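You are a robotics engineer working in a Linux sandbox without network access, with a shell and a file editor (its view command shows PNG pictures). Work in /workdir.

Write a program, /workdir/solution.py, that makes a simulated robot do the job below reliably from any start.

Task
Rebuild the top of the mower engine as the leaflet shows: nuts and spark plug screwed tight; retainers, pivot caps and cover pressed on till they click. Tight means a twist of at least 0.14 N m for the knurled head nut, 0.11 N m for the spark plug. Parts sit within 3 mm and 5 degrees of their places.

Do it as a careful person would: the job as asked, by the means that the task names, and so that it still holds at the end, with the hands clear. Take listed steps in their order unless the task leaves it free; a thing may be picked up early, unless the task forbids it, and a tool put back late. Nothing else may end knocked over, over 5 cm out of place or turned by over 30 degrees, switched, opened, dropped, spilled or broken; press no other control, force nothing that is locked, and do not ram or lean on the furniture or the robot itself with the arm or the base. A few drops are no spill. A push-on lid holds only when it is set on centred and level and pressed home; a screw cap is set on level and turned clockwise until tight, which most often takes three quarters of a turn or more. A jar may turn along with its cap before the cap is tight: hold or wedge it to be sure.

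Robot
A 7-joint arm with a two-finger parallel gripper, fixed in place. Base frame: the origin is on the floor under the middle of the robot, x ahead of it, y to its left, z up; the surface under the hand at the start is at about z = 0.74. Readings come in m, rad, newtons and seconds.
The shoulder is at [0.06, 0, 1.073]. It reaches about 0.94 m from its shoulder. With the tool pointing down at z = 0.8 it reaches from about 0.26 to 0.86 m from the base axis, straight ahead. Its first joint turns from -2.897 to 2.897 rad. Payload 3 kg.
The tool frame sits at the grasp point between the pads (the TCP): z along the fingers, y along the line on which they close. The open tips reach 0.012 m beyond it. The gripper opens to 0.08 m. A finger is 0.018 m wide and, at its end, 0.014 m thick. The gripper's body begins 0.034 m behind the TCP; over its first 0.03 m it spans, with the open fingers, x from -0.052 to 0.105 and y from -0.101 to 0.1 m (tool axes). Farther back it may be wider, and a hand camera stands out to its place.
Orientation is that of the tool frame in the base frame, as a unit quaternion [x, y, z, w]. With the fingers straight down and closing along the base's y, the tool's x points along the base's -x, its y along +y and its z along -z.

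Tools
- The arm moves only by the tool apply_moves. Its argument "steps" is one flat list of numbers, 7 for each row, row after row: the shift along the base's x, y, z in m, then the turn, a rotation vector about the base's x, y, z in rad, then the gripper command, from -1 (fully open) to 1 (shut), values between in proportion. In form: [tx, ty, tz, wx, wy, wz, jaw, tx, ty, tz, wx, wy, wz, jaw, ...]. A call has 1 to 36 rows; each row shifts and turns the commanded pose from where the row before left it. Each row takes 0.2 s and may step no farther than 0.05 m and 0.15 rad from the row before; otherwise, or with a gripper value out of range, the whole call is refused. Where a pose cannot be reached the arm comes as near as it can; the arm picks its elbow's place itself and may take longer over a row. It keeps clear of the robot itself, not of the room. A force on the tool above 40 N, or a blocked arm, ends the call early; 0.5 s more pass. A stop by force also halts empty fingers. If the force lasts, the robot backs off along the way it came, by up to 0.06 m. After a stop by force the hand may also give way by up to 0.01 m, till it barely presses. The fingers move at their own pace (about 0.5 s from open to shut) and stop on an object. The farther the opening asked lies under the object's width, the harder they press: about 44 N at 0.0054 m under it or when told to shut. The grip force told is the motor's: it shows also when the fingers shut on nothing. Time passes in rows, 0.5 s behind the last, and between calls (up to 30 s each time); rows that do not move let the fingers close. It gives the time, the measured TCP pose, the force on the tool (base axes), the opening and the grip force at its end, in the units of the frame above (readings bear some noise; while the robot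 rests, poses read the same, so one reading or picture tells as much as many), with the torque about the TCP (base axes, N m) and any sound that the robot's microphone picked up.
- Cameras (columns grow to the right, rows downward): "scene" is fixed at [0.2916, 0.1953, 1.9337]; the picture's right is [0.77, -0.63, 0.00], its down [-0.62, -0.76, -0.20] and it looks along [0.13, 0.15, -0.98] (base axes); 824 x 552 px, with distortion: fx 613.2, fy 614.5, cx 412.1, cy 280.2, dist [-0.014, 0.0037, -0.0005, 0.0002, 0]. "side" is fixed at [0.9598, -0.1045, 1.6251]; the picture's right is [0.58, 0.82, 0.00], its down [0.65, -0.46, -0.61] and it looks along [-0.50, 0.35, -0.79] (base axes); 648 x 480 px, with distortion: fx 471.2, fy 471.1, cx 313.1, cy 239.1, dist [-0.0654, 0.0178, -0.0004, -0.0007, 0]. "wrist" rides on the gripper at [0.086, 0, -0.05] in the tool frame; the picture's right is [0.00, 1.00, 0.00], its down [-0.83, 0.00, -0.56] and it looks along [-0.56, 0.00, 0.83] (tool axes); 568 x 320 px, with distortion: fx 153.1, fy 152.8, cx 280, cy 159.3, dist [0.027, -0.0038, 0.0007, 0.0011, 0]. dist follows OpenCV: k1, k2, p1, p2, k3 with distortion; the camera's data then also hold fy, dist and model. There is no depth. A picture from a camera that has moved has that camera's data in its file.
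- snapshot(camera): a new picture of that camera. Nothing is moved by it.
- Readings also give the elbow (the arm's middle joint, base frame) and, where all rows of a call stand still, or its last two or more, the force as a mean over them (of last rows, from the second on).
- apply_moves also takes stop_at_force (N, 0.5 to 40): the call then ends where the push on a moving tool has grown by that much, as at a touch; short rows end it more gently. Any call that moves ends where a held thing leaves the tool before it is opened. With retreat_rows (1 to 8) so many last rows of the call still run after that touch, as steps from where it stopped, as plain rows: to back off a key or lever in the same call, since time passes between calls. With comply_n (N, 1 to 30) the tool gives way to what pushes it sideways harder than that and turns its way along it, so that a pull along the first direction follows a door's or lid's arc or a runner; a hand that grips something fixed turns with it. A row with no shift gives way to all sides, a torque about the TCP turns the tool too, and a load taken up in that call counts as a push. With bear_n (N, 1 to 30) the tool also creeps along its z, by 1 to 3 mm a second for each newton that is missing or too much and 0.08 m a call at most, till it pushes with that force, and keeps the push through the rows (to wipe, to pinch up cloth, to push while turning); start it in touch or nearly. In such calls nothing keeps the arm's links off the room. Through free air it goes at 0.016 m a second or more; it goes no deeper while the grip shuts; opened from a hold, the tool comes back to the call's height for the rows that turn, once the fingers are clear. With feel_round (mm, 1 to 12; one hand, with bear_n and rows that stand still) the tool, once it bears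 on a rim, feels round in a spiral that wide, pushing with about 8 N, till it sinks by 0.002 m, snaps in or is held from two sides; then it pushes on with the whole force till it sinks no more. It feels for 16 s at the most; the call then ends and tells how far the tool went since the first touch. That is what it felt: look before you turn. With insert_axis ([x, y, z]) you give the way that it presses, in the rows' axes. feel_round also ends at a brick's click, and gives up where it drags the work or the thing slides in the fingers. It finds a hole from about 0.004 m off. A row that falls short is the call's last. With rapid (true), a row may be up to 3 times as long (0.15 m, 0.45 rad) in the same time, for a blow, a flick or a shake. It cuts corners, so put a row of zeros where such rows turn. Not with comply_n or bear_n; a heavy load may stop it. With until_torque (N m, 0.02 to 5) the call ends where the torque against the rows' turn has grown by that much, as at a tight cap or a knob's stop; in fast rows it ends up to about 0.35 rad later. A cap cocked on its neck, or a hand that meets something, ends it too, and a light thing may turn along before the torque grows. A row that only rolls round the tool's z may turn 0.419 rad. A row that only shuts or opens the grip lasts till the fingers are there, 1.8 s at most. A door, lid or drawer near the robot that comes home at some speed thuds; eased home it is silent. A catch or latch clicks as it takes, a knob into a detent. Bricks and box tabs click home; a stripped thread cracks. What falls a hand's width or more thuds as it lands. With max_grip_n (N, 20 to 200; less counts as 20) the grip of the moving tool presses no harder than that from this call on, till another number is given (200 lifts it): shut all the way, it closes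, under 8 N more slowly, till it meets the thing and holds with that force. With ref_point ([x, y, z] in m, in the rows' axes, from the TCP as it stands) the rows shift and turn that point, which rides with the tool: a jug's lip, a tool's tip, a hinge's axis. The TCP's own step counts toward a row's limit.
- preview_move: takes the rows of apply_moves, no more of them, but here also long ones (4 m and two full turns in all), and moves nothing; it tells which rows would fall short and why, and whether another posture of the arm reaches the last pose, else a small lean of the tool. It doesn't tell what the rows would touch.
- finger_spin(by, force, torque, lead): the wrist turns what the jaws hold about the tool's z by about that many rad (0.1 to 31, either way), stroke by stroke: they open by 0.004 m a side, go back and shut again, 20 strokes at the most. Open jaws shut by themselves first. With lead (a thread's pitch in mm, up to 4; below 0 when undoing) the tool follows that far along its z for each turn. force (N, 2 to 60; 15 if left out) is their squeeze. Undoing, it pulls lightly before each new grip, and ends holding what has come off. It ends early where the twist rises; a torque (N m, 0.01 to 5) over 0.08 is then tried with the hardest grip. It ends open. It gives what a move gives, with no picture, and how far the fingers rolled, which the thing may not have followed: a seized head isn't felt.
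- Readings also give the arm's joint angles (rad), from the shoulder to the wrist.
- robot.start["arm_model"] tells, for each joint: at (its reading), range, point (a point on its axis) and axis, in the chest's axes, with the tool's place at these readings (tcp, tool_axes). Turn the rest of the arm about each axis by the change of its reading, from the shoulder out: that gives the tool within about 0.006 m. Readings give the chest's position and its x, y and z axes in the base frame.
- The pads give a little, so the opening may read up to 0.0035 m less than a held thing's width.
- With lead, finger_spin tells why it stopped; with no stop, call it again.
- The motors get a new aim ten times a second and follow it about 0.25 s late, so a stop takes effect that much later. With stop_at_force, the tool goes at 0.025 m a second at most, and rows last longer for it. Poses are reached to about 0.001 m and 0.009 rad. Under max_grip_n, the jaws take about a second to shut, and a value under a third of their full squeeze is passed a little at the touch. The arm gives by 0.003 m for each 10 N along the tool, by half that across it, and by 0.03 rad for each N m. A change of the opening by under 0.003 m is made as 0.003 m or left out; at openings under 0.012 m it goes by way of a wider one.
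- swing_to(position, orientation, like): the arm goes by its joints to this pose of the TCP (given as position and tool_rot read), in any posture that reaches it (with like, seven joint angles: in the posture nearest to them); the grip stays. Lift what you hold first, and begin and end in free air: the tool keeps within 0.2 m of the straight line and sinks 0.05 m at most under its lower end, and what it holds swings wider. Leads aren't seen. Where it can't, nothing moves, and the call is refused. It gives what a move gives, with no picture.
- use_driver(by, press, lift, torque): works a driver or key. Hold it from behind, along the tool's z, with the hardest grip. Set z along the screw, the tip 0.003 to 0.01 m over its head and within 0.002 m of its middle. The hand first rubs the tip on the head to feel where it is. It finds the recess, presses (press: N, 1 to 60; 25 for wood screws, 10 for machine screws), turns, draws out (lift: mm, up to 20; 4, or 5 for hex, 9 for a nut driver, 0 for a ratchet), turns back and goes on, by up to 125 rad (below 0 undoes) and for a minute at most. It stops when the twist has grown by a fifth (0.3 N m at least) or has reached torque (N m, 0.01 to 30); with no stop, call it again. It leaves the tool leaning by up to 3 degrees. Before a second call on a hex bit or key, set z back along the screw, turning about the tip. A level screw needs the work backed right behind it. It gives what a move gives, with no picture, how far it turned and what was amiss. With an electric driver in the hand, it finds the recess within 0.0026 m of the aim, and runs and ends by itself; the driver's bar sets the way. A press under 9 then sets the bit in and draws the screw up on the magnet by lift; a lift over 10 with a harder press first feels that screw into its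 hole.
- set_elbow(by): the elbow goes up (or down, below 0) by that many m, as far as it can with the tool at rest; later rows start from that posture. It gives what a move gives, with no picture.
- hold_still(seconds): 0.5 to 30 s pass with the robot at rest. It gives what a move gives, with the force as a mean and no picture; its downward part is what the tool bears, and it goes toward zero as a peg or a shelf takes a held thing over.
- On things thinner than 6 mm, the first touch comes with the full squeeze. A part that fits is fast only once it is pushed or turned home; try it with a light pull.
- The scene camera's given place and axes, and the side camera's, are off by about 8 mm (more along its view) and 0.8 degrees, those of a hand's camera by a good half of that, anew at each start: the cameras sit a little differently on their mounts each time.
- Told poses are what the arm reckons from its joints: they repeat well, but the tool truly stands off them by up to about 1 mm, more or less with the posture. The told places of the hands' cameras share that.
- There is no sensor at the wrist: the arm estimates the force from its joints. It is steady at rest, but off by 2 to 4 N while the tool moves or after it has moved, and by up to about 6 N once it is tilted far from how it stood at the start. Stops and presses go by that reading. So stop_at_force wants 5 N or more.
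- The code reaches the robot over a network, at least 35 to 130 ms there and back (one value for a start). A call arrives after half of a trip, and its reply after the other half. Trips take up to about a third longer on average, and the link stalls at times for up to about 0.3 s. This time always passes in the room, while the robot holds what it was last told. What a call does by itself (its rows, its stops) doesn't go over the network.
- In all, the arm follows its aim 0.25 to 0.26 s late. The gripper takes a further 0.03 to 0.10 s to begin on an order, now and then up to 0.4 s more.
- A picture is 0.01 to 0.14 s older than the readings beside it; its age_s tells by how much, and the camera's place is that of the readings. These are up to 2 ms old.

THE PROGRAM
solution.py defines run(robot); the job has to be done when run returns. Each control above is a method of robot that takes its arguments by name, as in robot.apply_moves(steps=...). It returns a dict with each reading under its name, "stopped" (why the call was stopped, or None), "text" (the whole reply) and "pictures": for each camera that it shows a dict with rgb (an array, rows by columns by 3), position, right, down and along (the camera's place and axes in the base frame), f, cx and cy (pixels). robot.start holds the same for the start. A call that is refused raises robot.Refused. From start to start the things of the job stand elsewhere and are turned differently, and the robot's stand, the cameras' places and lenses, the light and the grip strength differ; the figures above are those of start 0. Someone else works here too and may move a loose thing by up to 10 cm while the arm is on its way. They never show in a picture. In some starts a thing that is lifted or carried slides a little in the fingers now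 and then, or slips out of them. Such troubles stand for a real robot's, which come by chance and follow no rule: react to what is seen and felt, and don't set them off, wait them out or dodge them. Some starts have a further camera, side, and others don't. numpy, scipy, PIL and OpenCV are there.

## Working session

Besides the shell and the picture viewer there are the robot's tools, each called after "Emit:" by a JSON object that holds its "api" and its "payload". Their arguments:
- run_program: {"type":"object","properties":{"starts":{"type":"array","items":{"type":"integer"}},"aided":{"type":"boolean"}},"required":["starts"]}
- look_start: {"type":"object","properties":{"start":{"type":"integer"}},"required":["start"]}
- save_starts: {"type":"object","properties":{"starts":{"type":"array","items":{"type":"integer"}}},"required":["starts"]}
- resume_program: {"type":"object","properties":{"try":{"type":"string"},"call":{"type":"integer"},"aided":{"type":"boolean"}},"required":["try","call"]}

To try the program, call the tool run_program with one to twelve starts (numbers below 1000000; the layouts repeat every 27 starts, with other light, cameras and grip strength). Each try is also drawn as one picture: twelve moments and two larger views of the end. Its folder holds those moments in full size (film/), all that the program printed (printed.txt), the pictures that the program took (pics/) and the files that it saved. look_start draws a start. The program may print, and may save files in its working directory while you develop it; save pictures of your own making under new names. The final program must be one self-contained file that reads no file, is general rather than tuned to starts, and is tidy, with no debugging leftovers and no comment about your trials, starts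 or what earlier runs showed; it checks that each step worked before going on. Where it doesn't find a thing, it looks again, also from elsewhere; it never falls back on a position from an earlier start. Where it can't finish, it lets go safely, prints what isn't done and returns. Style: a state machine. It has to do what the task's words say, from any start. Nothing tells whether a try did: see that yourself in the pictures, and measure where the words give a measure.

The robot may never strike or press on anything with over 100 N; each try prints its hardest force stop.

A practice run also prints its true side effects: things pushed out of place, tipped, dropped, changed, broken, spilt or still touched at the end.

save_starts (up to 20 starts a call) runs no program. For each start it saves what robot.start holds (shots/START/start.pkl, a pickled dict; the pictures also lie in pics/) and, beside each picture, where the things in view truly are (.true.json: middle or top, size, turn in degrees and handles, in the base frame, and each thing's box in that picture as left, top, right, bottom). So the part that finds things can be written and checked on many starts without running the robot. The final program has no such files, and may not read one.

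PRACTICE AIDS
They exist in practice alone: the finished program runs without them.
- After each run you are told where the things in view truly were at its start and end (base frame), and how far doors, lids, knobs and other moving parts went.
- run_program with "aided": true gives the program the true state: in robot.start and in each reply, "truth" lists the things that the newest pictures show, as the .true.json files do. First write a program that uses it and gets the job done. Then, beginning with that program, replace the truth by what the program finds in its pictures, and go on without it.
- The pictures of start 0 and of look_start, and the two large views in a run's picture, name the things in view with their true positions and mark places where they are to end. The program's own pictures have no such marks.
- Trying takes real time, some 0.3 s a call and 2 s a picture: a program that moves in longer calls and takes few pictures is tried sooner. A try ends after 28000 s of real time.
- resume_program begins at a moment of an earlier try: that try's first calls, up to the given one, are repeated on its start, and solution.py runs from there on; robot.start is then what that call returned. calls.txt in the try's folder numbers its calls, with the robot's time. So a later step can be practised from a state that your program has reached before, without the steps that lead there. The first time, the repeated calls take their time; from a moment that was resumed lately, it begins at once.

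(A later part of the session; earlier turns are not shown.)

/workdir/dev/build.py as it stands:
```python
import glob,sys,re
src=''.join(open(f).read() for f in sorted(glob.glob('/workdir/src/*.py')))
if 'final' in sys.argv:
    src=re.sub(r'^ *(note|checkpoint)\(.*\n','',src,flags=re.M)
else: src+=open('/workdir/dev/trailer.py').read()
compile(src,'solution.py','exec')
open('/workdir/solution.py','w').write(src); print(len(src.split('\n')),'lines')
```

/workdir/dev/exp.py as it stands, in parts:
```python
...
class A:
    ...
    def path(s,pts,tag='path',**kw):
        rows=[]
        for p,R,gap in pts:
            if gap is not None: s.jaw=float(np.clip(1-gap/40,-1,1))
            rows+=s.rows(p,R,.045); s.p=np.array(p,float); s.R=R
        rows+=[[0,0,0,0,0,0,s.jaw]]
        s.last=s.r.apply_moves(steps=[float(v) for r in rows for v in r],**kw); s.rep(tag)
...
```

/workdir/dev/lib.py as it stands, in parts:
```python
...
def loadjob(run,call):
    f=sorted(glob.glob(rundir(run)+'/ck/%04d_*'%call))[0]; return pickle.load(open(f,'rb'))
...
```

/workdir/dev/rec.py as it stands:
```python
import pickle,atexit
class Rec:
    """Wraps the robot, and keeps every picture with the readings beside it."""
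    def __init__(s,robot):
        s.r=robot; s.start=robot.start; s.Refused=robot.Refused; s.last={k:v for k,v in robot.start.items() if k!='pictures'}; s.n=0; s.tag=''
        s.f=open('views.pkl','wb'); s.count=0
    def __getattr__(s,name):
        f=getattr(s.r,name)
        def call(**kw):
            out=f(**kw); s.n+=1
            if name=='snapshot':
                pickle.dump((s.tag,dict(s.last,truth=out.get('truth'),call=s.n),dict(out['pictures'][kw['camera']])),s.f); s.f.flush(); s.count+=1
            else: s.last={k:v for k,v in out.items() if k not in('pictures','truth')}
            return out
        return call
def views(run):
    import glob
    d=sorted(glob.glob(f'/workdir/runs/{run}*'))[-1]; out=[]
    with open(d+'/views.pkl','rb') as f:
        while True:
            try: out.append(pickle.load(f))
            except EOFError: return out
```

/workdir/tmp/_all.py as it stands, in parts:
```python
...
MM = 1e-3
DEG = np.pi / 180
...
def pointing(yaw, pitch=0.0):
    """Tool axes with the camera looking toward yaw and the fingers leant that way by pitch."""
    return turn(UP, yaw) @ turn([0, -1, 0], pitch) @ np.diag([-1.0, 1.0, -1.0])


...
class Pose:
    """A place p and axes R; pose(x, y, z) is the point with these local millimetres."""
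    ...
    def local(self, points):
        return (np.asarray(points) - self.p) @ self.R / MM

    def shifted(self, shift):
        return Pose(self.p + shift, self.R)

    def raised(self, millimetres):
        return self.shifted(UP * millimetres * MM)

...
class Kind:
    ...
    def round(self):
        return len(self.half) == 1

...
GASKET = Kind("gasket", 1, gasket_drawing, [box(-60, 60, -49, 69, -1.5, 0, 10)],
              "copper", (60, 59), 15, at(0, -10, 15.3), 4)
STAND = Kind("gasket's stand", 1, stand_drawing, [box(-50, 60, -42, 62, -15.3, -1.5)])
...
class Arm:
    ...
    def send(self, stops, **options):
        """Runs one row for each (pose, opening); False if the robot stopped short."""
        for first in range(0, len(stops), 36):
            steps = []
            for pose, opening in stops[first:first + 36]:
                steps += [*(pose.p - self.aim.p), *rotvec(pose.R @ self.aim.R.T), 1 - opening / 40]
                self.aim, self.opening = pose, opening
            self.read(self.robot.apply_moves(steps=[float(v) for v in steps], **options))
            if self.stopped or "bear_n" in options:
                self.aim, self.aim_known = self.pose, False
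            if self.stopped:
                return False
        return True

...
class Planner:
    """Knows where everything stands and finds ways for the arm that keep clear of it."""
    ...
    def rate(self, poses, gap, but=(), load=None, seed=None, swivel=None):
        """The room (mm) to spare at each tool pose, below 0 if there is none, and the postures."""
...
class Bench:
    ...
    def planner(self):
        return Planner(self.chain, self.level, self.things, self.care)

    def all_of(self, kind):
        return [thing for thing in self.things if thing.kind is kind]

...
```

```bash
cd /workdir; python dev/build.py; rm -f tmp/resume.txt; cat dev/devkit.py; cat dev/lib.py; cat dev/ed.py
```

```text
2170 lines
import signal,pickle,os,glob,io,time,traceback,numpy as np,enum,sys
G=None; R=None; LOG=None
def fmt(v):
    if isinstance(v,(bool,np.bool_)): return str(int(v))
    if isinstance(v,np.ndarray): return '('+','.join(fmt(x) for x in v.ravel())+')'
    if isinstance(v,(float,np.floating)): return ('%.2f'%v if abs(v)<2 else '%.1f'%v)
    return str(v)
def note(*a,**k):
    line=' '.join([str(x) for x in a]+[f'{n}={fmt(v)}' for n,v in k.items()])
    if LOG: LOG.write(f'[{R.n} v{R.count-1} t{R.last["time"]:.0f}] '+line+'\n'); LOG.flush()
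    else: print(line)
def lookup(name): return G[name]
def member(cls,name): return G[cls][name]
def stepn(k): return G['STEPS'][k]
def robot(): return R
def kindn(name): return next(v for v in G.values() if isinstance(v,G['Kind']) and v.name==name)
def none(): return None
class P(pickle.Pickler):
    def reducer_override(s,o):
        if isinstance(o,type) and G.get(o.__name__) is o: return lookup,(o.__name__,)
        if isinstance(o,enum.Enum): return member,(type(o).__name__,o.name)
        if isinstance(o,G['Kind']): return kindn,(o.name,)
        if isinstance(o,G['Step']): return stepn,(G['STEPS'].index(o),)
        if isinstance(o,Rec): return robot,()
        if isinstance(o,G['View']): return none,()
        if isinstance(o,G['Sheet']):
            import copy; d={k:v for k,v in o.__dict__.items() if k in('middle','step','size')}
            return sheet,(d,)
        if isinstance(o,G['Table']): return table,({k:(np.float16(v) if k=='inland' else v) for k,v in o.__dict__.items()},)
        return NotImplemented
def sheet(d):
    s=object.__new__(G['Sheet']); s.__dict__.update(d); s.points=s.point(*np.indices((s.size,s.size))); return s
def table(d):
    s=object.__new__(G['Table']); s.__dict__.update(d); s.inland=np.float64(s.inland); return s
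def key(r): return '%.1f_%.4f_%.4f'%(r['time'],r['position'][0],r['position'][2])
def checkpoint(job):
    if R is None: return
    os.makedirs('ck',exist_ok=True)
    with open('ck/%04d_%s.pkl'%(R.n,job.state.name),'wb') as f: P(f).dump(job)
    note('==',job.state.name,job.steps[0].kind.name if job.steps else '',cpu=time.process_time()-R.cpu0,wall=time.time()-R.t0)
class Rec:
    def __init__(s,robot):
        s.r=robot; s.start=robot.start; s.Refused=robot.Refused; s.last={k:v for k,v in robot.start.items() if k!='pictures'}; s.n=0
        s.f=open('views.pkl','wb'); s.count=0; s.c=open('trace.txt','w'); s.t0=time.time(); s.cpu0=time.process_time(); s.job=None; s.cpu1=s.cpu0
    def __getattr__(s,name):
        f=getattr(s.r,name)
        def call(**kw):
            cpu=time.process_time()-s.cpu1
            if cpu>6: note('slow',cpu=cpu,effort=s.job and s.job.chain.effort)
            signal.setitimer(signal.ITIMER_VIRTUAL,200)
            out=f(**kw); s.n+=1; s.cpu1=time.process_time()
            if name=='snapshot':
                j=s.job; fr=sys._getframe(); tag=[]
                while fr: tag.append(fr.f_code.co_name); fr=fr.f_back
                ctx=j and dict(mount=j.arm.mount,deck=j.deck and (j.deck.p,j.deck.R),load=j.load and (j.load.kind.name,j.load.pose.p,j.load.pose.R),step=len(j.steps),
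                    things=[(t.kind.name,t.pose.p,t.pose.R,t in j.mounted) for t in j.things])
                pickle.dump((' '.join(tag[2:6]),dict(s.last,truth=out.get('truth'),call=s.n,ctx=ctx),dict(out['pictures'][kw['camera']])),s.f); s.f.flush(); s.count+=1
            else:
                s.last={k:v for k,v in out.items() if k not in('pictures','truth')}
                x={k:v for k,v in s.last.items() if k not in KNOWN and v is not None}
                s.c.write(f"{s.n} {name} n{len(kw.get('steps',[]))//7} {({k:v for k,v in kw.items() if k not in('steps','position','orientation','like')}) or ''} t{out['time']} p{out['position']} F{out['ft_force']} T{out['wrist_torque']} g{out['finger_gap']} {out['grip_force']} q{out['joint angles']} {x or ''}\n"); s.c.flush()
                odd={k:v for k,v in x.items() if not(k.startswith('stopped') and ('as much as' in str(v) or 'as much as' in k))}
                odd.pop('the tool went since the first touch',None)
                if odd: note('!!',str(odd)[:260])
            return out
        return call
KNOWN=('text','time','position','tool_rot','ft_force','wrist_torque','finger_gap','grip_force','joint angles','elbow','chest position','chest axes','mean force','stops so far',"joints allow a turn about the tool's z of")
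def run(robot):
    global R,LOG
    R=Rec(robot); LOG=open('notes.txt','w')
    if robot.start['time']>0:
        path=open('/workdir/tmp/resume.txt').read().strip()
        job=pickle.load(open(path,'rb')); R.n=int(os.path.basename(path)[:4]); job.arm.robot=R
        if abs(np.array(robot.start['position'])-job.arm.pose.p).max()>.002: print('RESUME MISMATCH',robot.start['position'],job.arm.pose.p); return
    else: job=G['Job'](R)
    R.job=job; job.chain.effort=0
    if os.path.exists('/workdir/tmp/hook.py'): G['job']=job; exec(open('/workdir/tmp/hook.py').read(),G)
    job.run()
import glob,os,sys,pickle
sys.path.insert(0,'/workdir/dev')
_src=''.join(open(f).read() for f in sorted(glob.glob('/workdir/src/*.py')))
open('/workdir/tmp/_all.py','w').write(_src)
exec(compile(_src,'/workdir/tmp/_all.py','exec'))
from u import load,truth,grid
def handof(r): return Pose(r['position'],Rotation.from_quat(r['tool_rot']).as_matrix())
def u8(a): return np.clip(a,0,255).astype(np.uint8)
def label(im,t,xy=(4,16),c=(255,255,0),s=.55): cv2.putText(im,str(t),tuple(int(v) for v in xy),0,s,c,1,cv2.LINE_AA); return im
from rec import views as rawviews
def getviews(run,tag=None,mount=None):
    return [View(p,mount,handof(r),r['finger_gap']*1000) for t,r,p in rawviews(run) if tag is None or t==tag]
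def overlay(v,drawing,pose,half=90,size=400,c=(0,0,0)):
    cw=pose(*c); eye=v.camera.p; d=np.linalg.norm(cw-eye); az=(cw-eye)/d; ax=unit(v.camera.R[:,0]-az*(az@v.camera.R[:,0])); ay=np.cross(az,ax)
    a=(np.arange(size)-(size-1)/2)*2*half*MM/size; U,W=np.meshgrid(a,a)
    im=u8(cv2.remap(v.rgb,v.pixels(cw+U[...,None]*ax+W[...,None]*ay).astype(np.float32),None,cv2.INTER_CUBIC))
    if drawing:
        X=pose.points(drawing(pose.local(eye))[:,:3])-eye
        for q in np.stack([X@ax,X@ay],1)/(X@az)[:,None]*d*size/2/(half*MM)+(size-1)/2: cv2.circle(im,tuple(int(t*16) for t in q),14,(0,255,0),-1,cv2.LINE_AA,4)
    return im
SURVEY={}
for _d in sorted(glob.glob('/workdir/runs/03[789]_*')+glob.glob('/workdir/runs/040_*')):
    _s=int(_d.split('start')[1])
    if _s not in (30,40,41): SURVEY[_s%27]=os.path.basename(_d)
def alltruth(L):
    T={}
    for s in (L,L+27):
        if os.path.exists(f'/workdir/shots/{s}'):
            for t in truth(s): T[(t['name'],tuple(np.round(t['centre'],2)))]=t
    return list(T.values())
def calib(L):
    p,R,m=pickle.load(open('/workdir/tmp/cal.pkl','rb'))[L]; return Pose(p,R),m
def survey(L,tags=('survey','over')):
    deck,m=calib(L); return deck,[v for t in tags for v in getviews(SURVEY[L],t,m)]
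def plane(deck,x0,x1,y0,y1,z,step):
    X,Y=np.meshgrid(np.arange(x0,x1,step),np.arange(y1,y0,-step)); return deck.points(np.stack([X,Y,X*0+z],-1))
def things(L):
    K={k.name:k for k in (BLOCK,LEAFLET,HOLDER)+LOOSE}
    return [Thing(K[n],Pose(p,R)) for n,p,R in pickle.load(open(f'/workdir/tmp/things{L}.pkl','rb'))]
import devkit
devkit.G=globals(); note=devkit.note; checkpoint=lambda job:None
KINDS={k.name:k for k in list(globals().values()) if isinstance(k,Kind)}
def rundir(run): return sorted(glob.glob(f'/workdir/runs/{run}*'))[-1]
def loadjob(run,call):
    f=sorted(glob.glob(rundir(run)+'/ck/%04d_*'%call))[0]; return pickle.load(open(f,'rb'))
def shots(run):
    out=[]
    for t,r,p in rawviews(run):
        c=r['ctx']; v=View(p,c and c['mount'],handof(r),r['finger_gap']*1000); v.tag=t; v.call=r['call']; v.truth=r['truth']
        if c:
            v.deck=c['deck'] and Pose(*c['deck']); v.load=c['load'] and Thing(KINDS[c['load'][0]],Pose(*c['load'][1:])); v.step=STEPS[-c['step']] if c['step'] else None
            v.things=[Thing(KINDS[n],Pose(a,b)) for n,a,b,m in c['things']]; v.mounted=[t for t,e in zip(v.things,c['things']) if e[3]]
        out.append(v)
    return out
def full(v,drawing=None,pose=None,k=2.5):
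    im=cv2.resize(u8(v.rgb),None,fx=k,fy=k,interpolation=cv2.INTER_CUBIC)
    if drawing:
        for q in v.pixels(pose.points(drawing(pose.local(v.camera.p))[:,:3])): cv2.circle(im,tuple(int(t*16) for t in (q+.5)*k-.5),20,(0,255,0),-1,cv2.LINE_AA,4)
    return im
def sub(f,a,b,n=1):
    import glob
    f=glob.glob(f'/workdir/src/{f}_*.py')[0] if len(f)<=2 else f
    s=open(f).read(); assert a in s,(f,a); assert n==0 or s.count(a)==1,(f,a,s.count(a)); open(f,'w').write(s.replace(a,b))
def redef(f,name,new):
    """replace a def (function or method) by new text"""
    import glob,re
    f=glob.glob(f'/workdir/src/{f}_*.py')[0]
    L=open(f).read().split('\n'); k=[i for i,l in enumerate(L) if re.match(r' *def %s\('%name,l)]; assert len(k)==1,(name,k); k=k[0]
    ind=len(L[k])-len(L[k].lstrip()); e=k+1
    while e<len(L) and (not L[e].strip() or len(L[e])-len(L[e].lstrip())>ind): e+=1
    while not L[e-1].strip(): e-=1
    L[k:e]=new.strip('\n').split('\n') if new.strip() else []
    open(f,'w').write('\n'.join(L))
```

Emit:
{"api": "run_program", "payload": {"starts": [3,0,2,6]}}

```text
start 3: the program ran to its end; ended at 107 s after 56 calls; force stops 0; side effects: none; picture: runs/046_start3/film.png
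truly, at the start (base frame, m): copper head gasket middle [0.325, 0.631, 0.755], turned -38.0 degrees; cylinder head middle [0.169, 0.53, 0.78], turned 110.0 degrees; push rod middle [0.677, 0.316, 0.808], turned -46.0 degrees; valve spring middle [0.6, 0.103, 0.75], turned 57.0 degrees; rocker arm middle [0.244, 0.834, 0.745], turned 172.0 degrees; push rod middle [0.712, 0.277, 0.808], turned -46.0 degrees; valve spring middle [0.673, 0.481, 0.75], turned -108.0 degrees; rocker arm middle [0.407, 0.706, 0.745], turned 1.0 degrees; knurled head nut middle [0.539, 0.266, 0.749], turned -26.0 degrees; knurled head nut middle [0.514, 0.223, 0.749], turned 132.0 degrees; knurled head nut middle [0.703, -0.018, 0.749], turned 86.0 degrees; knurled head nut middle [0.553, 0.21, 0.749], turned 41.0 degrees; spark plug middle [0.45, 0.205, 0.75], turned -124.0 degrees; spring retainer middle [0.557, 0.576, 0.744], turned 118.0 degrees; spring retainer middle [0.755, 0.442, 0.744], turned 97.0 degrees; red pivot cap middle [0.589, 0.148, 0.748], turned 51.0 degrees
truly, at the end (base frame, m): copper head gasket middle [0.325, 0.631, 0.755], turned -38.0 degrees; cylinder head middle [0.169, 0.53, 0.78], turned 110.0 degrees; push rod middle [0.677, 0.316, 0.808], turned -46.0 degrees; valve spring middle [0.6, 0.103, 0.75], turned 57.0 degrees; rocker arm middle [0.244, 0.834, 0.745], turned 172.0 degrees; push rod middle [0.712, 0.277, 0.808], turned -46.0 degrees; valve spring middle [0.673, 0.481, 0.75], turned -108.0 degrees; rocker arm middle [0.407, 0.706, 0.745], turned 1.0 degrees; knurled head nut middle [0.539, 0.266, 0.749], turned -26.0 degrees; knurled head nut middle [0.514, 0.223, 0.749], turned 132.0 degrees; knurled head nut middle [0.703, -0.018, 0.749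], turned 86.0 degrees; knurled head nut middle [0.553, 0.21, 0.749], turned 41.0 degrees; spark plug middle [0.45, 0.205, 0.75], turned -124.0 degrees; spring retainer middle [0.557, 0.576, 0.744], turned 118.0 degrees; spring retainer middle [0.755, 0.442, 0.744], turned 97.0 degrees; red pivot cap middle [0.589, 0.148, 0.748], turned 51.0 degrees
Trouble: the gasket is out of reach.
Not done: gasket, head, nut, nut, nut, nut, spark plug, spring, spring, retainer, retainer, push rod, push rod, rocker, rocker, pivot cap, pivot cap, cover.

start 0: the program ran to its end; ended at 102 s after 52 calls; force stops 0; side effects: none; picture: runs/046_start0/film.png
truly, at the start (base frame, m): copper head gasket middle [0.352, 0.639, 0.755], turned -45.0 degrees; cylinder head middle [0.282, 0.479, 0.78], turned 61.0 degrees; push rod middle [0.792, 0.309, 0.808], turned -55.0 degrees; valve spring middle [0.792, 0.112, 0.75], turned -63.0 degrees; rocker arm middle [0.493, 0.662, 0.745], turned -95.0 degrees; push rod middle [0.821, 0.265, 0.808], turned -55.0 degrees; valve spring middle [0.622, 0.263, 0.75], turned -72.0 degrees; rocker arm middle [0.112, 0.561, 0.745], turned -97.0 degrees; knurled head nut middle [0.645, 0.06, 0.749], turned 83.0 degrees; knurled head nut middle [0.571, 0.204, 0.749], turned 74.0 degrees; knurled head nut middle [0.703, 0.12, 0.749], turned -41.0 degrees; knurled head nut middle [0.389, 0.279, 0.749], turned 146.0 degrees; spark plug middle [0.472, 0.281, 0.75], turned -160.0 degrees; spring retainer middle [0.594, 0.497, 0.744], turned -80.0 degrees; spring retainer middle [0.773, 0.195, 0.744], turned 91.0 degrees; red pivot cap middle [0.69, 0.368, 0.748], turned 101.0 degrees
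truly, at the end (base frame, m): copper head gasket middle [0.352, 0.639, 0.755], turned -45.0 degrees; cylinder head middle [0.282, 0.479, 0.78], turned 61.0 degrees; push rod middle [0.792, 0.309, 0.808], turned -55.0 degrees; valve spring middle [0.792, 0.112, 0.75], turned -63.0 degrees; rocker arm middle [0.493, 0.662, 0.745], turned -95.0 degrees; push rod middle [0.821, 0.265, 0.808], turned -55.0 degrees; valve spring middle [0.622, 0.263, 0.75], turned -72.0 degrees; rocker arm middle [0.112, 0.561, 0.745], turned -97.0 degrees; knurled head nut middle [0.645, 0.06, 0.749], turned 83.0 degrees; knurled head nut middle [0.571, 0.204, 0.749], turned 74.0 degrees; knurled head nut middle [0.703, 0.12, 0.749], turned -41.0 degrees; knurled head nut middle [0.389, 0.279, 0.749], turned 146.0 degrees; spark plug middle [0.472, 0.281, 0.75], turned -160.0 degrees; spring retainer middle [0.594, 0.497, 0.744], turned -80.0 degrees; spring retainer middle [0.773, 0.195, 0.744], turned 91.0 degrees; red pivot cap middle [0.69, 0.368, 0.748], turned 101.0 degrees
Trouble: the arm was stopped on its way.
Not done: gasket, head, nut, nut, nut, nut, spark plug, spring, spring, retainer, retainer, push rod, push rod, rocker, rocker, pivot cap, pivot cap, cover.

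start 2: the program ran to its end; ended at 198 s after 107 calls; force stops 0; side effects: none; picture: runs/046_start2/film.png
truly, at the start (base frame, m): copper head gasket middle [0.754, 0.218, 0.755], turned -101.0 degrees; cylinder head middle [0.573, 0.184, 0.78], turned 51.0 degrees; push rod middle [0.855, -0.284, 0.808], turned -111.0 degrees; valve spring middle [0.747, -0.151, 0.75], turned 159.0 degrees; rocker arm middle [0.782, 0.427, 0.745], turned 1.0 degrees; push rod middle [0.835, -0.333, 0.808], turned -111.0 degrees; valve spring middle [0.545, -0.155, 0.75], turned -154.0 degrees; rocker arm middle [0.634, 0.499, 0.745], turned 131.0 degrees; knurled head nut middle [0.578, -0.387, 0.749], turned 160.0 degrees; knurled head nut middle [0.549, 0.014, 0.749], turned -110.0 degrees; knurled head nut middle [0.585, -0.343, 0.749], turned 153.0 degrees; knurled head nut middle [0.678, -0.248, 0.749], turned 52.0 degrees; spark plug middle [0.627, -0.147, 0.75], turned -75.0 degrees; spring retainer middle [0.677, -0.349, 0.744], turned 23.0 degrees; spring retainer middle [0.524, -0.359, 0.744], turned 109.0 degrees; red pivot cap middle [0.541, -0.267, 0.748], turned -44.0 degrees
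truly, at the end (base frame, m): copper head gasket middle [0.688, 0.23, 0.755], turned -101.0 degrees; cylinder head middle [0.589, -0.52, 0.78], turned -135.0 degrees; push rod middle [0.855, -0.284, 0.808], turned -111.0 degrees; valve spring middle [0.747, -0.151, 0.75], turned 159.0 degrees; rocker arm middle [0.782, 0.427, 0.745], turned 1.0 degrees; push rod middle [0.835, -0.333, 0.808], turned -111.0 degrees; valve spring middle [0.545, -0.155, 0.75], turned -154.0 degrees; rocker arm middle [0.634, 0.499, 0.745], turned 131.0 degrees; knurled head nut middle [0.578, -0.387, 0.749], turned 160.0 degrees; knurled head nut middle [0.549, 0.014, 0.749], turned -110.0 degrees; knurled head nut middle [0.585, -0.343, 0.749], turned 153.0 degrees; knurled head nut middle [0.678, -0.248, 0.749], turned 52.0 degrees; spark plug middle [0.627, -0.147, 0.75], turned -75.0 degrees; spring retainer middle [0.677, -0.349, 0.744], turned 23.0 degrees; spring retainer middle [0.524, -0.359, 0.744], turned 109.0 degrees; red pivot cap middle [0.541, -0.267, 0.748], turned -44.0 degrees
Trouble: the gasket is out of reach.
Not done: gasket, head, nut, nut, nut, nut, spark plug, spring, spring, retainer, retainer, push rod, push rod, rocker, rocker, pivot cap, pivot cap, cover.

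start 6: the program ran to its end; ended at 376 s after 187 calls; force stops 1, the hardest at 40 N; side effects: eng nut2 is still touched; picture: runs/046_start6/film.png
truly, at the start (base frame, m): copper head gasket middle [0.329, 0.614, 0.755], turned -34.0 degrees; cylinder head middle [0.197, 0.425, 0.78], turned -32.0 degrees; push rod middle [0.647, 0.196, 0.808], turned -44.0 degrees; valve spring middle [0.435, 0.099, 0.75], turned -81.0 degrees; rocker arm middle [0.155, 0.689, 0.745], turned -90.0 degrees; push rod middle [0.684, 0.158, 0.808], turned -44.0 degrees; valve spring middle [0.548, 0.044, 0.75], turned 44.0 degrees; rocker arm middle [0.277, 0.733, 0.745], turned 162.0 degrees; knurled head nut middle [0.502, 0.188, 0.749], turned 104.0 degrees; knurled head nut middle [0.406, 0.135, 0.749], turned 35.0 degrees; knurled head nut middle [0.722, 0.443, 0.749], turned -24.0 degrees; knurled head nut middle [0.369, 0.223, 0.749], turned -122.0 degrees; spark plug middle [0.72, -0.004, 0.75], turned 170.0 degrees; spring retainer middle [0.606, -0.013, 0.744], turned -123.0 degrees; spring retainer middle [0.765, 0.109, 0.744], turned 137.0 degrees; red pivot cap middle [0.575, 0.384, 0.748], turned -142.0 degrees
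truly, at the end (base frame, m): copper head gasket middle [0.422, 0.352, 0.901], turned -45.0 degrees; cylinder head middle [0.423, 0.352, 0.942], turned -45.0 degrees; push rod middle [0.647, 0.196, 0.808], turned -44.0 degrees; valve spring middle [0.435, 0.099, 0.75], turned -81.0 degrees; rocker arm middle [0.554, 0.483, 0.745], turned 104.0 degrees; push rod middle [0.684, 0.158, 0.808], turned -44.0 degrees; valve spring middle [0.548, 0.044, 0.75], turned 44.0 degrees; rocker arm middle [0.277, 0.733, 0.745], turned 162.0 degrees; knurled head nut middle [0.502, 0.188, 0.749], turned 104.0 degrees; knurled head nut middle [0.406, 0.135, 0.749], turned 35.0 degrees; knurled head nut middle [0.404, 0.402, 0.946], turned -155.0 degrees; knurled head nut middle [0.369, 0.223, 0.749], turned -122.0 degrees; spark plug middle [0.72, -0.004, 0.75], turned 170.0 degrees; spring retainer middle [0.606, -0.013, 0.744], turned -123.0 degrees; spring retainer middle [0.765, 0.109, 0.744], turned 137.0 degrees; red pivot cap middle [0.575, 0.384, 0.748], turned -142.0 degrees
Trouble: the fingers lost their hold while screwing.
Not done: nut, nut, nut, nut, spark plug, spring, spring, retainer, retainer, push rod, push rod, rocker, rocker, pivot cap, pivot cap, cover.
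```

```bash
cd /workdir; for s in 3 0 2 6; do echo "--- $s"; cut -c1-230 runs/046_start$s/notes.txt; done
```

```text
--- 3
[1 v0 t0] == LOCATE gasket cpu=0.01 wall=0.42
[19 v6 t32] calibrate match=0.90 mount=(0.24,-3.5,1.54,2.0,-5.8,3.1) z=899.1
[26 v6 t45] deck touch above=0.94 z=900.0
[26 v6 t45] calibrate match=0.90 mount=(0.20,-3.0,0.72,2.7,-5.6,2.9) z=900.0
[27 v6 t47] == SURVEY gasket cpu=0.98 wall=16.2
[51 v13 t85] == PREPARE gasket cpu=13.2 wall=53.4
[51 v13 t85] == FETCH gasket cpu=13.3 wall=53.4
[51 v13 t85] slow cpu=11.9 effort=14
[56 v15 t107] sight gasket match=0.92 seen=0.98 share=0.74 moved=1.03
[56 v15 t107] offset left=(-34.5,0.00,0.00) yaw=0.00
[56 v15 t107] == RECOVER gasket cpu=13.5 wall=58.9
[56 v15 t107] == FINISH gasket cpu=13.5 wall=58.9
--- 0
[1 v0 t0] == LOCATE gasket cpu=0.01 wall=0.49
[15 v6 t26] calibrate match=0.89 mount=(-5.9,0.40,5.1,-5.4,-3.2,-3.1) z=899.4
[18 v6 t33] deck touch above=1.03 z=900.4
[18 v6 t33] calibrate match=0.89 mount=(-6.0,1.00,4.2,-4.7,-3.0,-3.7) z=900.4
[19 v6 t35] == SURVEY gasket cpu=0.96 wall=13.1
[43 v13 t73] == PREPARE gasket cpu=13.4 wall=50.5
[43 v13 t73] relocate cover at=(-471.1,78.7,-160.0)
[43 v13 t73] slow cpu=12.4 effort=30
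[47 v14 t94] sight cover match=0.97 seen=1.00 share=0.79 moved=0.86
[51 v14 t100] grip cover gap=17.2 force=44.0 miss=(-0.15,0.00,0.34) cost=15.0
[52 v14 t102] !! {'stopped': 'stopped in row 5: the held thing left the tool; the commanded pose is now the measured one', 'stopped in row 5': 'the held thing left the tool; the commanded pose is now the measured one'}
[52 v14 t102] == RECOVER gasket cpu=13.8 wall=58.2
[52 v14 t102] == FINISH gasket cpu=13.8 wall=58.2
--- 2
[1 v0 t0] == LOCATE gasket cpu=0.01 wall=0.53
[19 v6 t33] calibrate match=0.88 mount=(0.56,1.20,4.3,-7.4,3.8,-2.7) z=898.5
[26 v6 t46] deck touch above=1.54 z=900.0
[26 v6 t46] calibrate match=0.88 mount=(0.44,2.2,2.9,-6.3,4.4,-3.7) z=900.0
[27 v6 t47] == SURVEY gasket cpu=0.98 wall=15.9
[51 v13 t85] == PREPARE gasket cpu=13.2 wall=50.2
[51 v13 t85] relocate head at=(-177.5,-104.0,-126.0)
[51 v13 t85] slow cpu=12.3 effort=55
[55 v14 t104] sight head match=0.75 seen=1.00 share=0.79 moved=1.33
[61 v14 t113] grip head gap=60.0 force=35.0 miss=(-0.25,0.00,0.20) cost=0.00
[71 v14 t133] relocate cover at=(-399.3,-97.1,-160.0)
[75 v15 t142] sight cover match=0.94 seen=0.92 share=0.85 moved=0.60
[81 v15 t150] grip cover gap=67.0 force=35.3 miss=(-0.07,-0.00,-0.10) cost=0.00
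[94 v17 t176] sight gasket match=0.88 seen=1.00 share=0.74 moved=1.44
[102 v17 t190] rail gap=9.0
[105 v17 t197] == FETCH gasket cpu=14.6 wall=89.4
[107 v18 t198] measure gasket match=0.87 seen=0.93 at=(-1.22,2.5,0.75) turn=(-0.23,-0.02,-0.73)
[107 v18 t198] measure gasket's stand match=0.91 seen=0.39 at=(-0.01,-2.3,0.00) turn=(0.00,0.00,0.23)
[107 v18 t198] offset left=(-33.4,-24.8,0.00) yaw=-0.96
[107 v18 t198] == RECOVER gasket cpu=15.1 wall=90.7
[107 v18 t198] == FINISH gasket cpu=15.1 wall=90.7
--- 6
[1 v0 t0] == LOCATE gasket cpu=0.01 wall=0.48
[17 v6 t30] calibrate match=0.90 mount=(-1.67,3.1,7.7,-0.31,9.5,-11.0) z=899.9
[20 v6 t37] deck touch above=0.50 z=900.4
[20 v6 t37] calibrate match=0.90 mount=(-1.70,3.3,7.3,-0.13,9.7,-11.7) z=900.4
[21 v6 t39] == SURVEY gasket cpu=1.00 wall=13.8
[45 v13 t78] == PREPARE gasket cpu=13.3 wall=50.2
[45 v13 t78] relocate rocker at=(-428.0,62.8,-160.0)
[45 v13 t78] slow cpu=12.0 effort=24
[49 v14 t97] sight rocker match=0.84 seen=1.00 share=0.77 moved=0.80
[54 v14 t104] grip rocker gap=15.2 force=43.1 miss=(-0.07,0.00,-0.40) cost=0.00
[62 v14 t122] == FETCH gasket cpu=13.7 wall=64.6
[67 v16 t130] sight gasket match=0.88 seen=1.00 share=0.73 moved=0.16
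[67 v16 t130] offset left=(-34.5,0.00,0.00) yaw=0.00
[72 v16 t138] gasket touch above=0.10
[76 v17 t145] measure gasket match=0.83 seen=1.00 at=(-12.9,0.33,0.81) turn=(0.04,-3.9,-0.87)
[76 v17 t145] measure gasket's stand match=0.81 seen=0.62 at=(-1.46,-2.2,0.00) turn=(0.00,0.00,-0.37)
[76 v17 t145] offset left=(6.7,-2.2,0.00) yaw=-0.50
[81 v17 t153] gasket touch above=0.30
[85 v18 t158] measure gasket match=0.88 seen=1.00 at=(2.2,-0.63,0.27) turn=(-0.15,3.9,0.31)
[85 v18 t158] measure gasket's stand match=0.80 seen=0.53 at=(-0.04,0.04,0.00) turn=(0.00,0.00,-0.24)
[85 v18 t158] offset left=(-1.58,0.60,0.00) yaw=0.05
[90 v19 t171] leaning slant=0.00 match=0.88 seen=0.97 edge=(1.17,38.2,2.9) turn=(-0.31,50.3,0.07) foot=(36.6,9.4,-8.8)
[92 v19 t175] pinch gap=0.70
[93 v19 t177] == MOUNT gasket cpu=15.1 wall=84.0
[103 v20 t196] == CHECK gasket cpu=15.2 wall=92.3
[107 v21 t204] inspect gasket match=0.68 seen=1.00 at=(-0.28,-0.02,0.00) yaw=0.29 share=0.67
[107 v21 t204] == PREPARE head cpu=15.3 wall=96.7
[107 v21 t204] == FETCH head cpu=18.9 wall=100.2
[111 v22 t214] sight head match=0.77 seen=1.00 share=0.82 moved=1.74
[117 v22 t223] grip head gap=59.9 force=43.2 miss=(-0.09,0.00,-0.10) cost=0.00
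[118 v22 t225] == MOUNT head cpu=19.1 wall=106.6
[122 v23 t233] load head match=0.68 seen=0.73 shift=(0.02,-0.30,0.00)
[126 v23 t242] lower above=-0.20 off=0.58 force=(1.00,-0.30,-5.4)
[128 v23 t245] == CHECK head cpu=19.2 wall=116.5
[130 v24 t246] inspect head match=0.68 seen=1.00 at=(0.41,0.63,0.00) yaw=0.41 share=0.84
[130 v24 t246] head match=0.68 seen=1.00 at=(0.40,0.60,35.6) yaw=0.45
[130 v24 t246] == PREPARE nut cpu=19.3 wall=117.5
[130 v24 t246] == FETCH nut cpu=19.3 wall=117.5
[134 v25 t254] sight nut match=0.76 seen=1.00 share=0.73 moved=2.3
[138 v25 t261] grip nut gap=16.6 force=43.3 miss=(0.01,-0.00,-0.20) cost=0.00
[139 v25 t263] == MOUNT nut cpu=19.5 wall=122.2
[143 v26 t274] load nut match=0.78 seen=0.61 shift=(-0.59,0.41,-0.00)
[147 v26 t280] lower above=7.3 off=0.84 force=(0.60,-1.60,3.1)
[150 v26 t287] pull risen=0.00 force=(3.1,10.4,-6.8)
[187 v26 t376] !! {'stopped': 'stopped in row 7: the force on the tool passed its limit at 40 N (the readings are from after the stop); the commanded pose is now the measured one', 'stopped in row 7': 'the force on the tool passed
[187 v26 t376] == RECOVER nut cpu=19.7 wall=171.8
[187 v26 t376] == FINISH nut cpu=19.7 wall=171.8
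```

```bash
cd /workdir; sed -n '112,200p' runs/046_start6/trace.txt | cut -c1-210 | sed 's/apply_moves//' | tail -45
```

```text
142  n7  t273.8 p[0.4046, 0.4008, 0.9888] F[-0.9, -1.2, 2.2] T[0.08, -0.14, 0.1] g0.0166 43.1 q[0.717, 0.045, 0.143, 2.239, -0.009, 0.86, -2.271] 
144  n4  t275.4 p[0.4032, 0.4007, 0.9668] F[-0.9, -2.7, 2.6] T[0.3, -0.17, 0.0] g0.0166 43.3 q[0.716, 0.075, 0.147, 2.267, -0.007, 0.796, -2.262] 
145  n3  t276.6 p[0.4045, 0.4006, 0.9667] F[-1.0, -2.2, 2.0] T[0.22, -0.25, 0.09] g0.0166 42.7 q[0.716, 0.079, 0.145, 2.264, -0.007, 0.798, -2.264] 
146  n3  t277.8 p[0.4033, 0.4005, 0.9668] F[-0.7, -2.0, 1.9] T[0.21, -0.04, 0.17] g0.0166 43.0 q[0.717, 0.077, 0.147, 2.267, -0.019, 0.796, -2.26] 
147  n11 {'stop_at_force': 5} t279.6 p[0.4038, 0.4015, 0.9614] F[0.6, -1.6, 3.1] T[0.14, 0.02, 0.18] g0.0166 42.6 q[0.717, 0.087, 0.148, 2.267, -0.021, 0.784, -2.258] {'stopped': "stopped in row 6: t
148  n21  t284.4 p[0.4047, 0.4022, 0.9611] F[1.6, 8.5, 0.9] T[0.0, -0.07, 0.04] g0.0166 42.7 q[0.768, 0.089, 0.093, 2.265, -0.009, 0.782, -0.351] 
149  n3  t285.6 p[0.4047, 0.4022, 0.9611] F[1.5, 8.5, 0.9] T[0.0, -0.05, 0.06] g0.0166 43.6 q[0.768, 0.089, 0.093, 2.265, -0.007, 0.782, -0.353] 
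150  n6  t287.4 p[0.4047, 0.4021, 0.9611] F[3.3, 10.5, -7.4] T[0.12, -0.09, 0.06] g0.0166 43.0 q[0.768, 0.089, 0.094, 2.265, -0.005, 0.782, -0.354] 
151  n6  t289.3 p[0.4047, 0.4021, 0.9611] F[1.9, 9.0, -1.1] T[0.05, -0.02, 0.07] g0.0166 42.7 q[0.768, 0.089, 0.094, 2.265, -0.005, 0.784, -0.354] 
152  n1  t290.7 p[0.4047, 0.4021, 0.961] F[0.1, -0.6, 2.3] T[0.0, -0.07, 0.05] g0.0237 0.0 q[0.768, 0.091, 0.094, 2.264, -0.005, 0.784, -0.354] 
153  n3  t291.9 p[0.405, 0.4012, 0.9609] F[0.7, -0.8, 1.4] T[0.09, -0.1, -0.05] g0.0237 0.0 q[0.766, 0.089, 0.094, 2.265, -0.005, 0.784, -0.347] 
154  n3  t293.2 p[0.4049, 0.4022, 0.961] F[1.5, -1.4, 1.8] T[0.09, 0.04, 0.02] g0.0237 0.1 q[0.77, 0.094, 0.094, 2.258, -0.014, 0.792, -0.337] 
155  n13  t297.0 p[0.4044, 0.4012, 0.9606] F[0.0, -1.8, 2.1] T[-0.25, -0.02, -0.05] g0.0159 43.4 q[0.714, 0.094, 0.148, 2.258, -0.021, 0.796, -0.337] 
156  n1  t298.0 p[0.4044, 0.4023, 0.9607] F[-0.3, 0.9, 1.3] T[-0.04, -0.13, 0.03] g0.0241 0.1 q[0.714, 0.096, 0.15, 2.257, -0.023, 0.798, -0.335] 
157  n13  t301.8 p[0.4045, 0.4014, 0.9607] F[-2.1, -3.5, 0.9] T[0.06, -0.3, 0.03] g0.017 42.7 q[0.668, 0.091, 0.195, 2.265, -0.028, 0.784, -0.325] 
158  n1  t302.8 p[0.4044, 0.4025, 0.9616] F[-1.7, -1.0, 0.4] T[0.0, -0.29, 0.01] g0.0241 0.1 q[0.668, 0.091, 0.195, 2.262, -0.028, 0.787, -0.33] 
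159  n13  t306.6 p[0.4045, 0.4017, 0.9605] F[1.4, -0.8, -0.3] T[0.01, 0.11, 0.1] g0.0159 43.2 q[0.78, 0.094, 0.08, 2.26, -0.005, 0.789, -0.346] 
160  n1  t308.0 p[0.4044, 0.4016, 0.9608] F[0.9, -0.9, -0.1] T[0.0, 0.09, -0.02] g0.0241 0.0 q[0.78, 0.093, 0.082, 2.26, -0.007, 0.791, -0.347] 
161  n13  t311.7 p[0.4043, 0.4012, 0.9609] F[-1.3, -5.4, 1.1] T[0.29, -0.22, 0.1] g0.017 43.2 q[0.724, 0.091, 0.14, 2.264, -0.017, 0.787, -0.335] 
162  n1  t312.7 p[0.4048, 0.4015, 0.9612] F[-0.7, -1.7, 0.0] T[0.19, -0.07, -0.01] g0.0241 0.1 q[0.723, 0.091, 0.14, 2.264, -0.017, 0.785, -0.339] 
163  n13  t316.4 p[0.4048, 0.4018, 0.9605] F[-0.7, -0.2, 1.9] T[-0.07, -0.17, 0.1] g0.0163 43.1 q[0.675, 0.094, 0.187, 2.262, -0.021, 0.789, -0.337] 
164  n1  t317.4 p[0.4048, 0.4019, 0.9605] F[-0.9, 0.1, 2.0] T[-0.07, -0.18, 0.1] g0.0241 0.0 q[0.675, 0.094, 0.187, 2.262, -0.021, 0.789, -0.339] 
165  n13  t321.2 p[0.4048, 0.4019, 0.9605] F[0.2, -1.2, 0.5] T[0.04, 0.0, -0.08] g0.0166 42.5 q[0.637, 0.094, 0.227, 2.264, -0.028, 0.785, -0.33] 
166  n1  t322.2 p[0.4046, 0.4017, 0.9615] F[0.9, -1.2, 0.5] T[0.05, -0.03, 0.05] g0.0237 0.0 q[0.637, 0.093, 0.227, 2.264, -0.026, 0.787, -0.33] 
167  n13  t325.9 p[0.4043, 0.4014, 0.9606] F[-0.1, -4.3, 2.7] T[0.19, 0.02, 0.02] g0.0166 42.8 q[0.604, 0.096, 0.26, 2.26, -0.035, 0.792, -0.328] 
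168  n1  t326.9 p[0.4043, 0.4024, 0.9604] F[0.6, -1.5, 2.0] T[0.11, -0.06, -0.01] g0.0237 0.0 q[0.604, 0.098, 0.26, 2.258, -0.035, 0.794, -0.326] 
169  n13  t330.7 p[0.4045, 0.4014, 0.9603] F[-0.6, -2.8, 1.6] T[0.03, -0.05, 0.09] g0.0159 43.1 q[0.576, 0.096, 0.288, 2.262, -0.04, 0.789, -0.319] 
170  n1  t331.7 p[0.4043, 0.4026, 0.9604] F[-0.6, 0.0, 0.4] T[0.01, -0.09, 0.09] g0.0241 0.0 q[0.578, 0.098, 0.288, 2.26, -0.042, 0.789, -0.318] 
171  n13  t335.6 p[0.4046, 0.4011, 0.9608] F[-4.7, -5.3, 2.9] T[0.01, -0.25, 0.02] g0.017 43.1 q[0.552, 0.096, 0.312, 2.262, -0.044, 0.792, -0.323] 
172  n1  t337.3 p[0.4045, 0.4011, 0.9608] F[-1.2, -1.2, 1.7] T[0.01, -0.21, 0.05] g0.0241 0.1 q[0.552, 0.096, 0.312, 2.264, -0.044, 0.791, -0.325] 
173  n13  t341.1 p[0.4046, 0.4012, 0.9607] F[-5.4, -3.4, 1.1] T[-0.12, -0.12, 0.1] g0.0159 43.2 q[0.531, 0.098, 0.333, 2.262, -0.042, 0.791, -0.321] 
174  n1  t342.6 p[0.4046, 0.4012, 0.9608] F[-1.6, 1.2, -0.1] T[-0.12, -0.13, 0.12] g0.0241 0.1 q[0.531, 0.096, 0.333, 2.264, -0.042, 0.791, -0.319] 
175  n13  t346.4 p[0.4045, 0.401, 0.9605] F[-6.1, -6.0, 1.3] T[-0.15, -0.23, 0.1] g0.017 43.2 q[0.515, 0.098, 0.349, 2.264, -0.045, 0.789, -0.318] 
176  n1  t347.9 p[0.4045, 0.4011, 0.9605] F[-2.0, 0.5, 0.9] T[-0.03, -0.2, 0.08] g0.0241 0.0 q[0.515, 0.096, 0.349, 2.265, -0.045, 0.787, -0.316] 
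177  n13  t351.7 p[0.4045, 0.4012, 0.9608] F[-2.7, -7.3, 1.2] T[0.03, 0.1, 0.09] g0.0159 43.4 q[0.501, 0.098, 0.363, 2.264, -0.051, 0.787, -0.319] 
178  n1  t353.1 p[0.4046, 0.4012, 0.9608] F[0.4, -1.0, 1.0] T[0.12, 0.0, 0.07] g0.0241 0.0 q[0.501, 0.096, 0.363, 2.264, -0.049, 0.787, -0.321] 
179  n13  t356.9 p[0.4044, 0.4008, 0.9606] F[-6.4, -11.6, 1.5] T[0.18, -0.26, 0.02] g0.0166 42.8 q[0.489, 0.098, 0.375, 2.264, -0.052, 0.791, -0.319] 
180  n1  t358.4 p[0.4044, 0.4008, 0.9606] F[-2.6, -2.1, 0.7] T[0.23, -0.32, 0.02] g0.0237 0.0 q[0.489, 0.096, 0.375, 2.264, -0.051, 0.789, -0.319] 
181  n13  t362.2 p[0.4044, 0.4007, 0.9604] F[-5.2, -12.2, 2.7] T[0.07, -0.18, 0.11] g0.0159 42.8 q[0.48, 0.101, 0.384, 2.258, -0.056, 0.798, -0.312] 
182  n1  t363.6 p[0.4044, 0.4008, 0.9604] F[-0.6, -0.8, 2.0] T[0.11, -0.15, 0.11] g0.0241 0.1 q[0.48, 0.099, 0.384, 2.26, -0.056, 0.798, -0.312] 
183  n13  t367.4 p[0.4044, 0.4008, 0.9609] F[-4.6, -12.0, 2.3] T[-0.13, -0.11, 0.0] g0.0159 42.8 q[0.469, 0.098, 0.394, 2.264, -0.052, 0.789, -0.319] 
184  n1  t368.9 p[0.4044, 0.4008, 0.9609] F[0.0, -0.3, 1.6] T[0.01, -0.02, -0.01] g0.0241 0.0 q[0.468, 0.096, 0.394, 2.265, -0.051, 0.787, -0.321] 
185  n13  t372.7 p[0.4046, 0.4013, 0.961] F[-5.0, -12.8, 1.8] T[-0.06, -0.18, -0.05] g0.0155 43.0 q[0.463, 0.099, 0.401, 2.264, -0.054, 0.789, -0.314] 
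186  n1  t374.1 p[0.4046, 0.4013, 0.961] F[-1.0, -1.2, 1.8] T[0.11, -0.11, 0.06] g0.0237 0.1 q[0.463, 0.098, 0.401, 2.264, -0.054, 0.789, -0.316] 
187  n13  t376.2 p[0.4049, 0.4016, 0.961] F[0.3, -0.9, 1.3] T[0.08, -0.04, 0.1] g0.0159 43.6 q[0.346, 0.11, 0.518, 2.253, -0.07, 0.805, -2.229] {'stopped': 'stopped in row 7: the force on the tool pa
```

View /workdir/runs/046_start6/film.png

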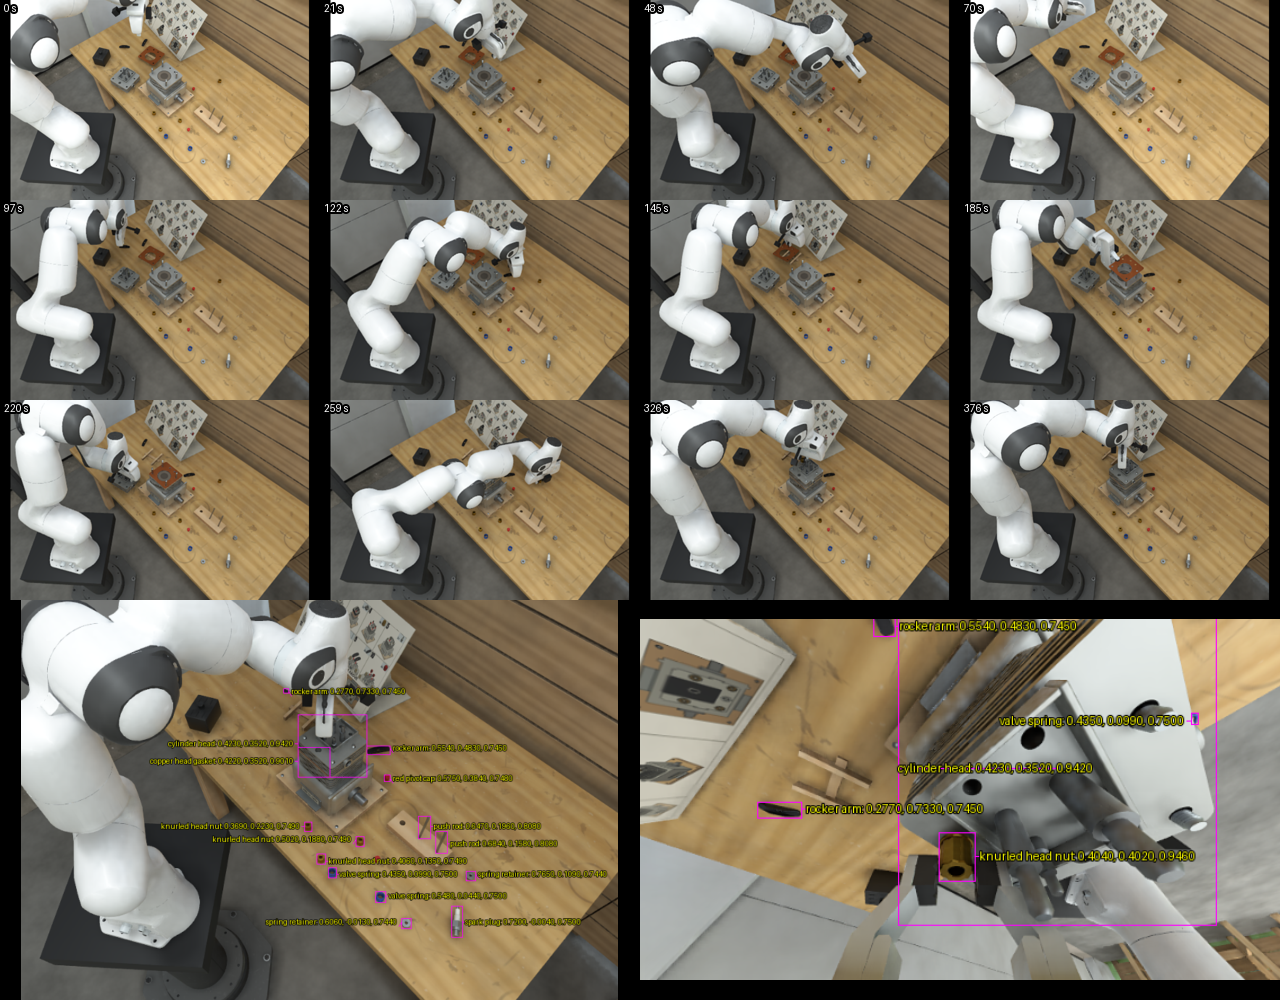

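```bash
cd /workdir; cat > tmp/t2.py <<'E'
import sys,time; sys.path.insert(0,'/workdir/dev')
from lib import *
for run,call in (('046_start3',56),('046_start2',107)):
    job=loadjob(run,call); job.chain.effort=0
    (gasket,),(stand,)=job.all_of(GASKET),job.all_of(STAND)
    left = np.array([-34.5, 0, 0]) - stand.pose.local(gasket.pose.p) * [1, 1, 0]
    stroke = 1.5 * left * min(1, 33 / np.linalg.norm(left))
    end = Pose(stand.pose(-30, 10, 12), pointing(stand.pose.yaw + 90 * DEG))
    start = end.shifted(stand.pose.R @ -stroke * MM)
    for sw in Planner.SWIVELS:
        s,q=job.planner.rate([start.raised(30),start,end],0,(gasket,stand),swivel=sw); print(run,sw,s.round(1),q[0].round(2))
    for th in job.things:
        if th not in (gasket,stand):
            s,q=Planner(job.chain,job.level,[th]).rate([start.raised(30),start,end],0,swivel=0.)
            if s.min()<5: print(th.kind.name,s.round(1),stand.pose.local(th.pose.p).round(0))
E
python tmp/t2.py
```

```text
046_start3 0.0 [ 8.2 -0.4 23.2] [ 1.15  0.77 -0.    1.67  0.    0.71  0.23]
046_start3 0.45 [ 8.2 -0.4 23.2] [ 0.62  0.9   0.61  1.63 -0.66  0.83  0.61]
046_start3 -0.45 [ 8.2 -0.4 23.2] [ 1.67  0.9  -0.61  1.63  0.66  0.83 -0.14]
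046_start3 0.8 [ 8.2 -0.4 23.2] [ 0.34  1.18  1.04  1.59 -1.14  1.08  0.8 ]
046_start3 -0.8 [ 8.2 -0.4 23.2] [ 1.96  1.18 -1.04  1.59  1.14  1.08 -0.33]
block [ 8.2 -0.4 23.2] [210. -56. 145.]
046_start2 0.0 [12.3 -6.2 38.4] [ 0.33  0.74 -0.    1.72  0.    0.68  0.51]
046_start2 0.45 [12.3 -6.2 38.4] [-0.21  0.88  0.63  1.69 -0.67  0.81  0.9 ]
046_start2 -0.45 [12.3 -6.2 38.4] [ 0.88  0.88 -0.63  1.69  0.67  0.81  0.12]
046_start2 0.8 [12.3 -6.2 38.4] [-0.51  1.17  1.05  1.64 -1.15  1.07  1.1 ]
046_start2 -0.8 [12.3 -6.2 38.4] [ 1.17  1.17 -1.05  1.64  1.15  1.07 -0.07]
block [12.3 -6.2 38.4] [226.  75. 145.]
```

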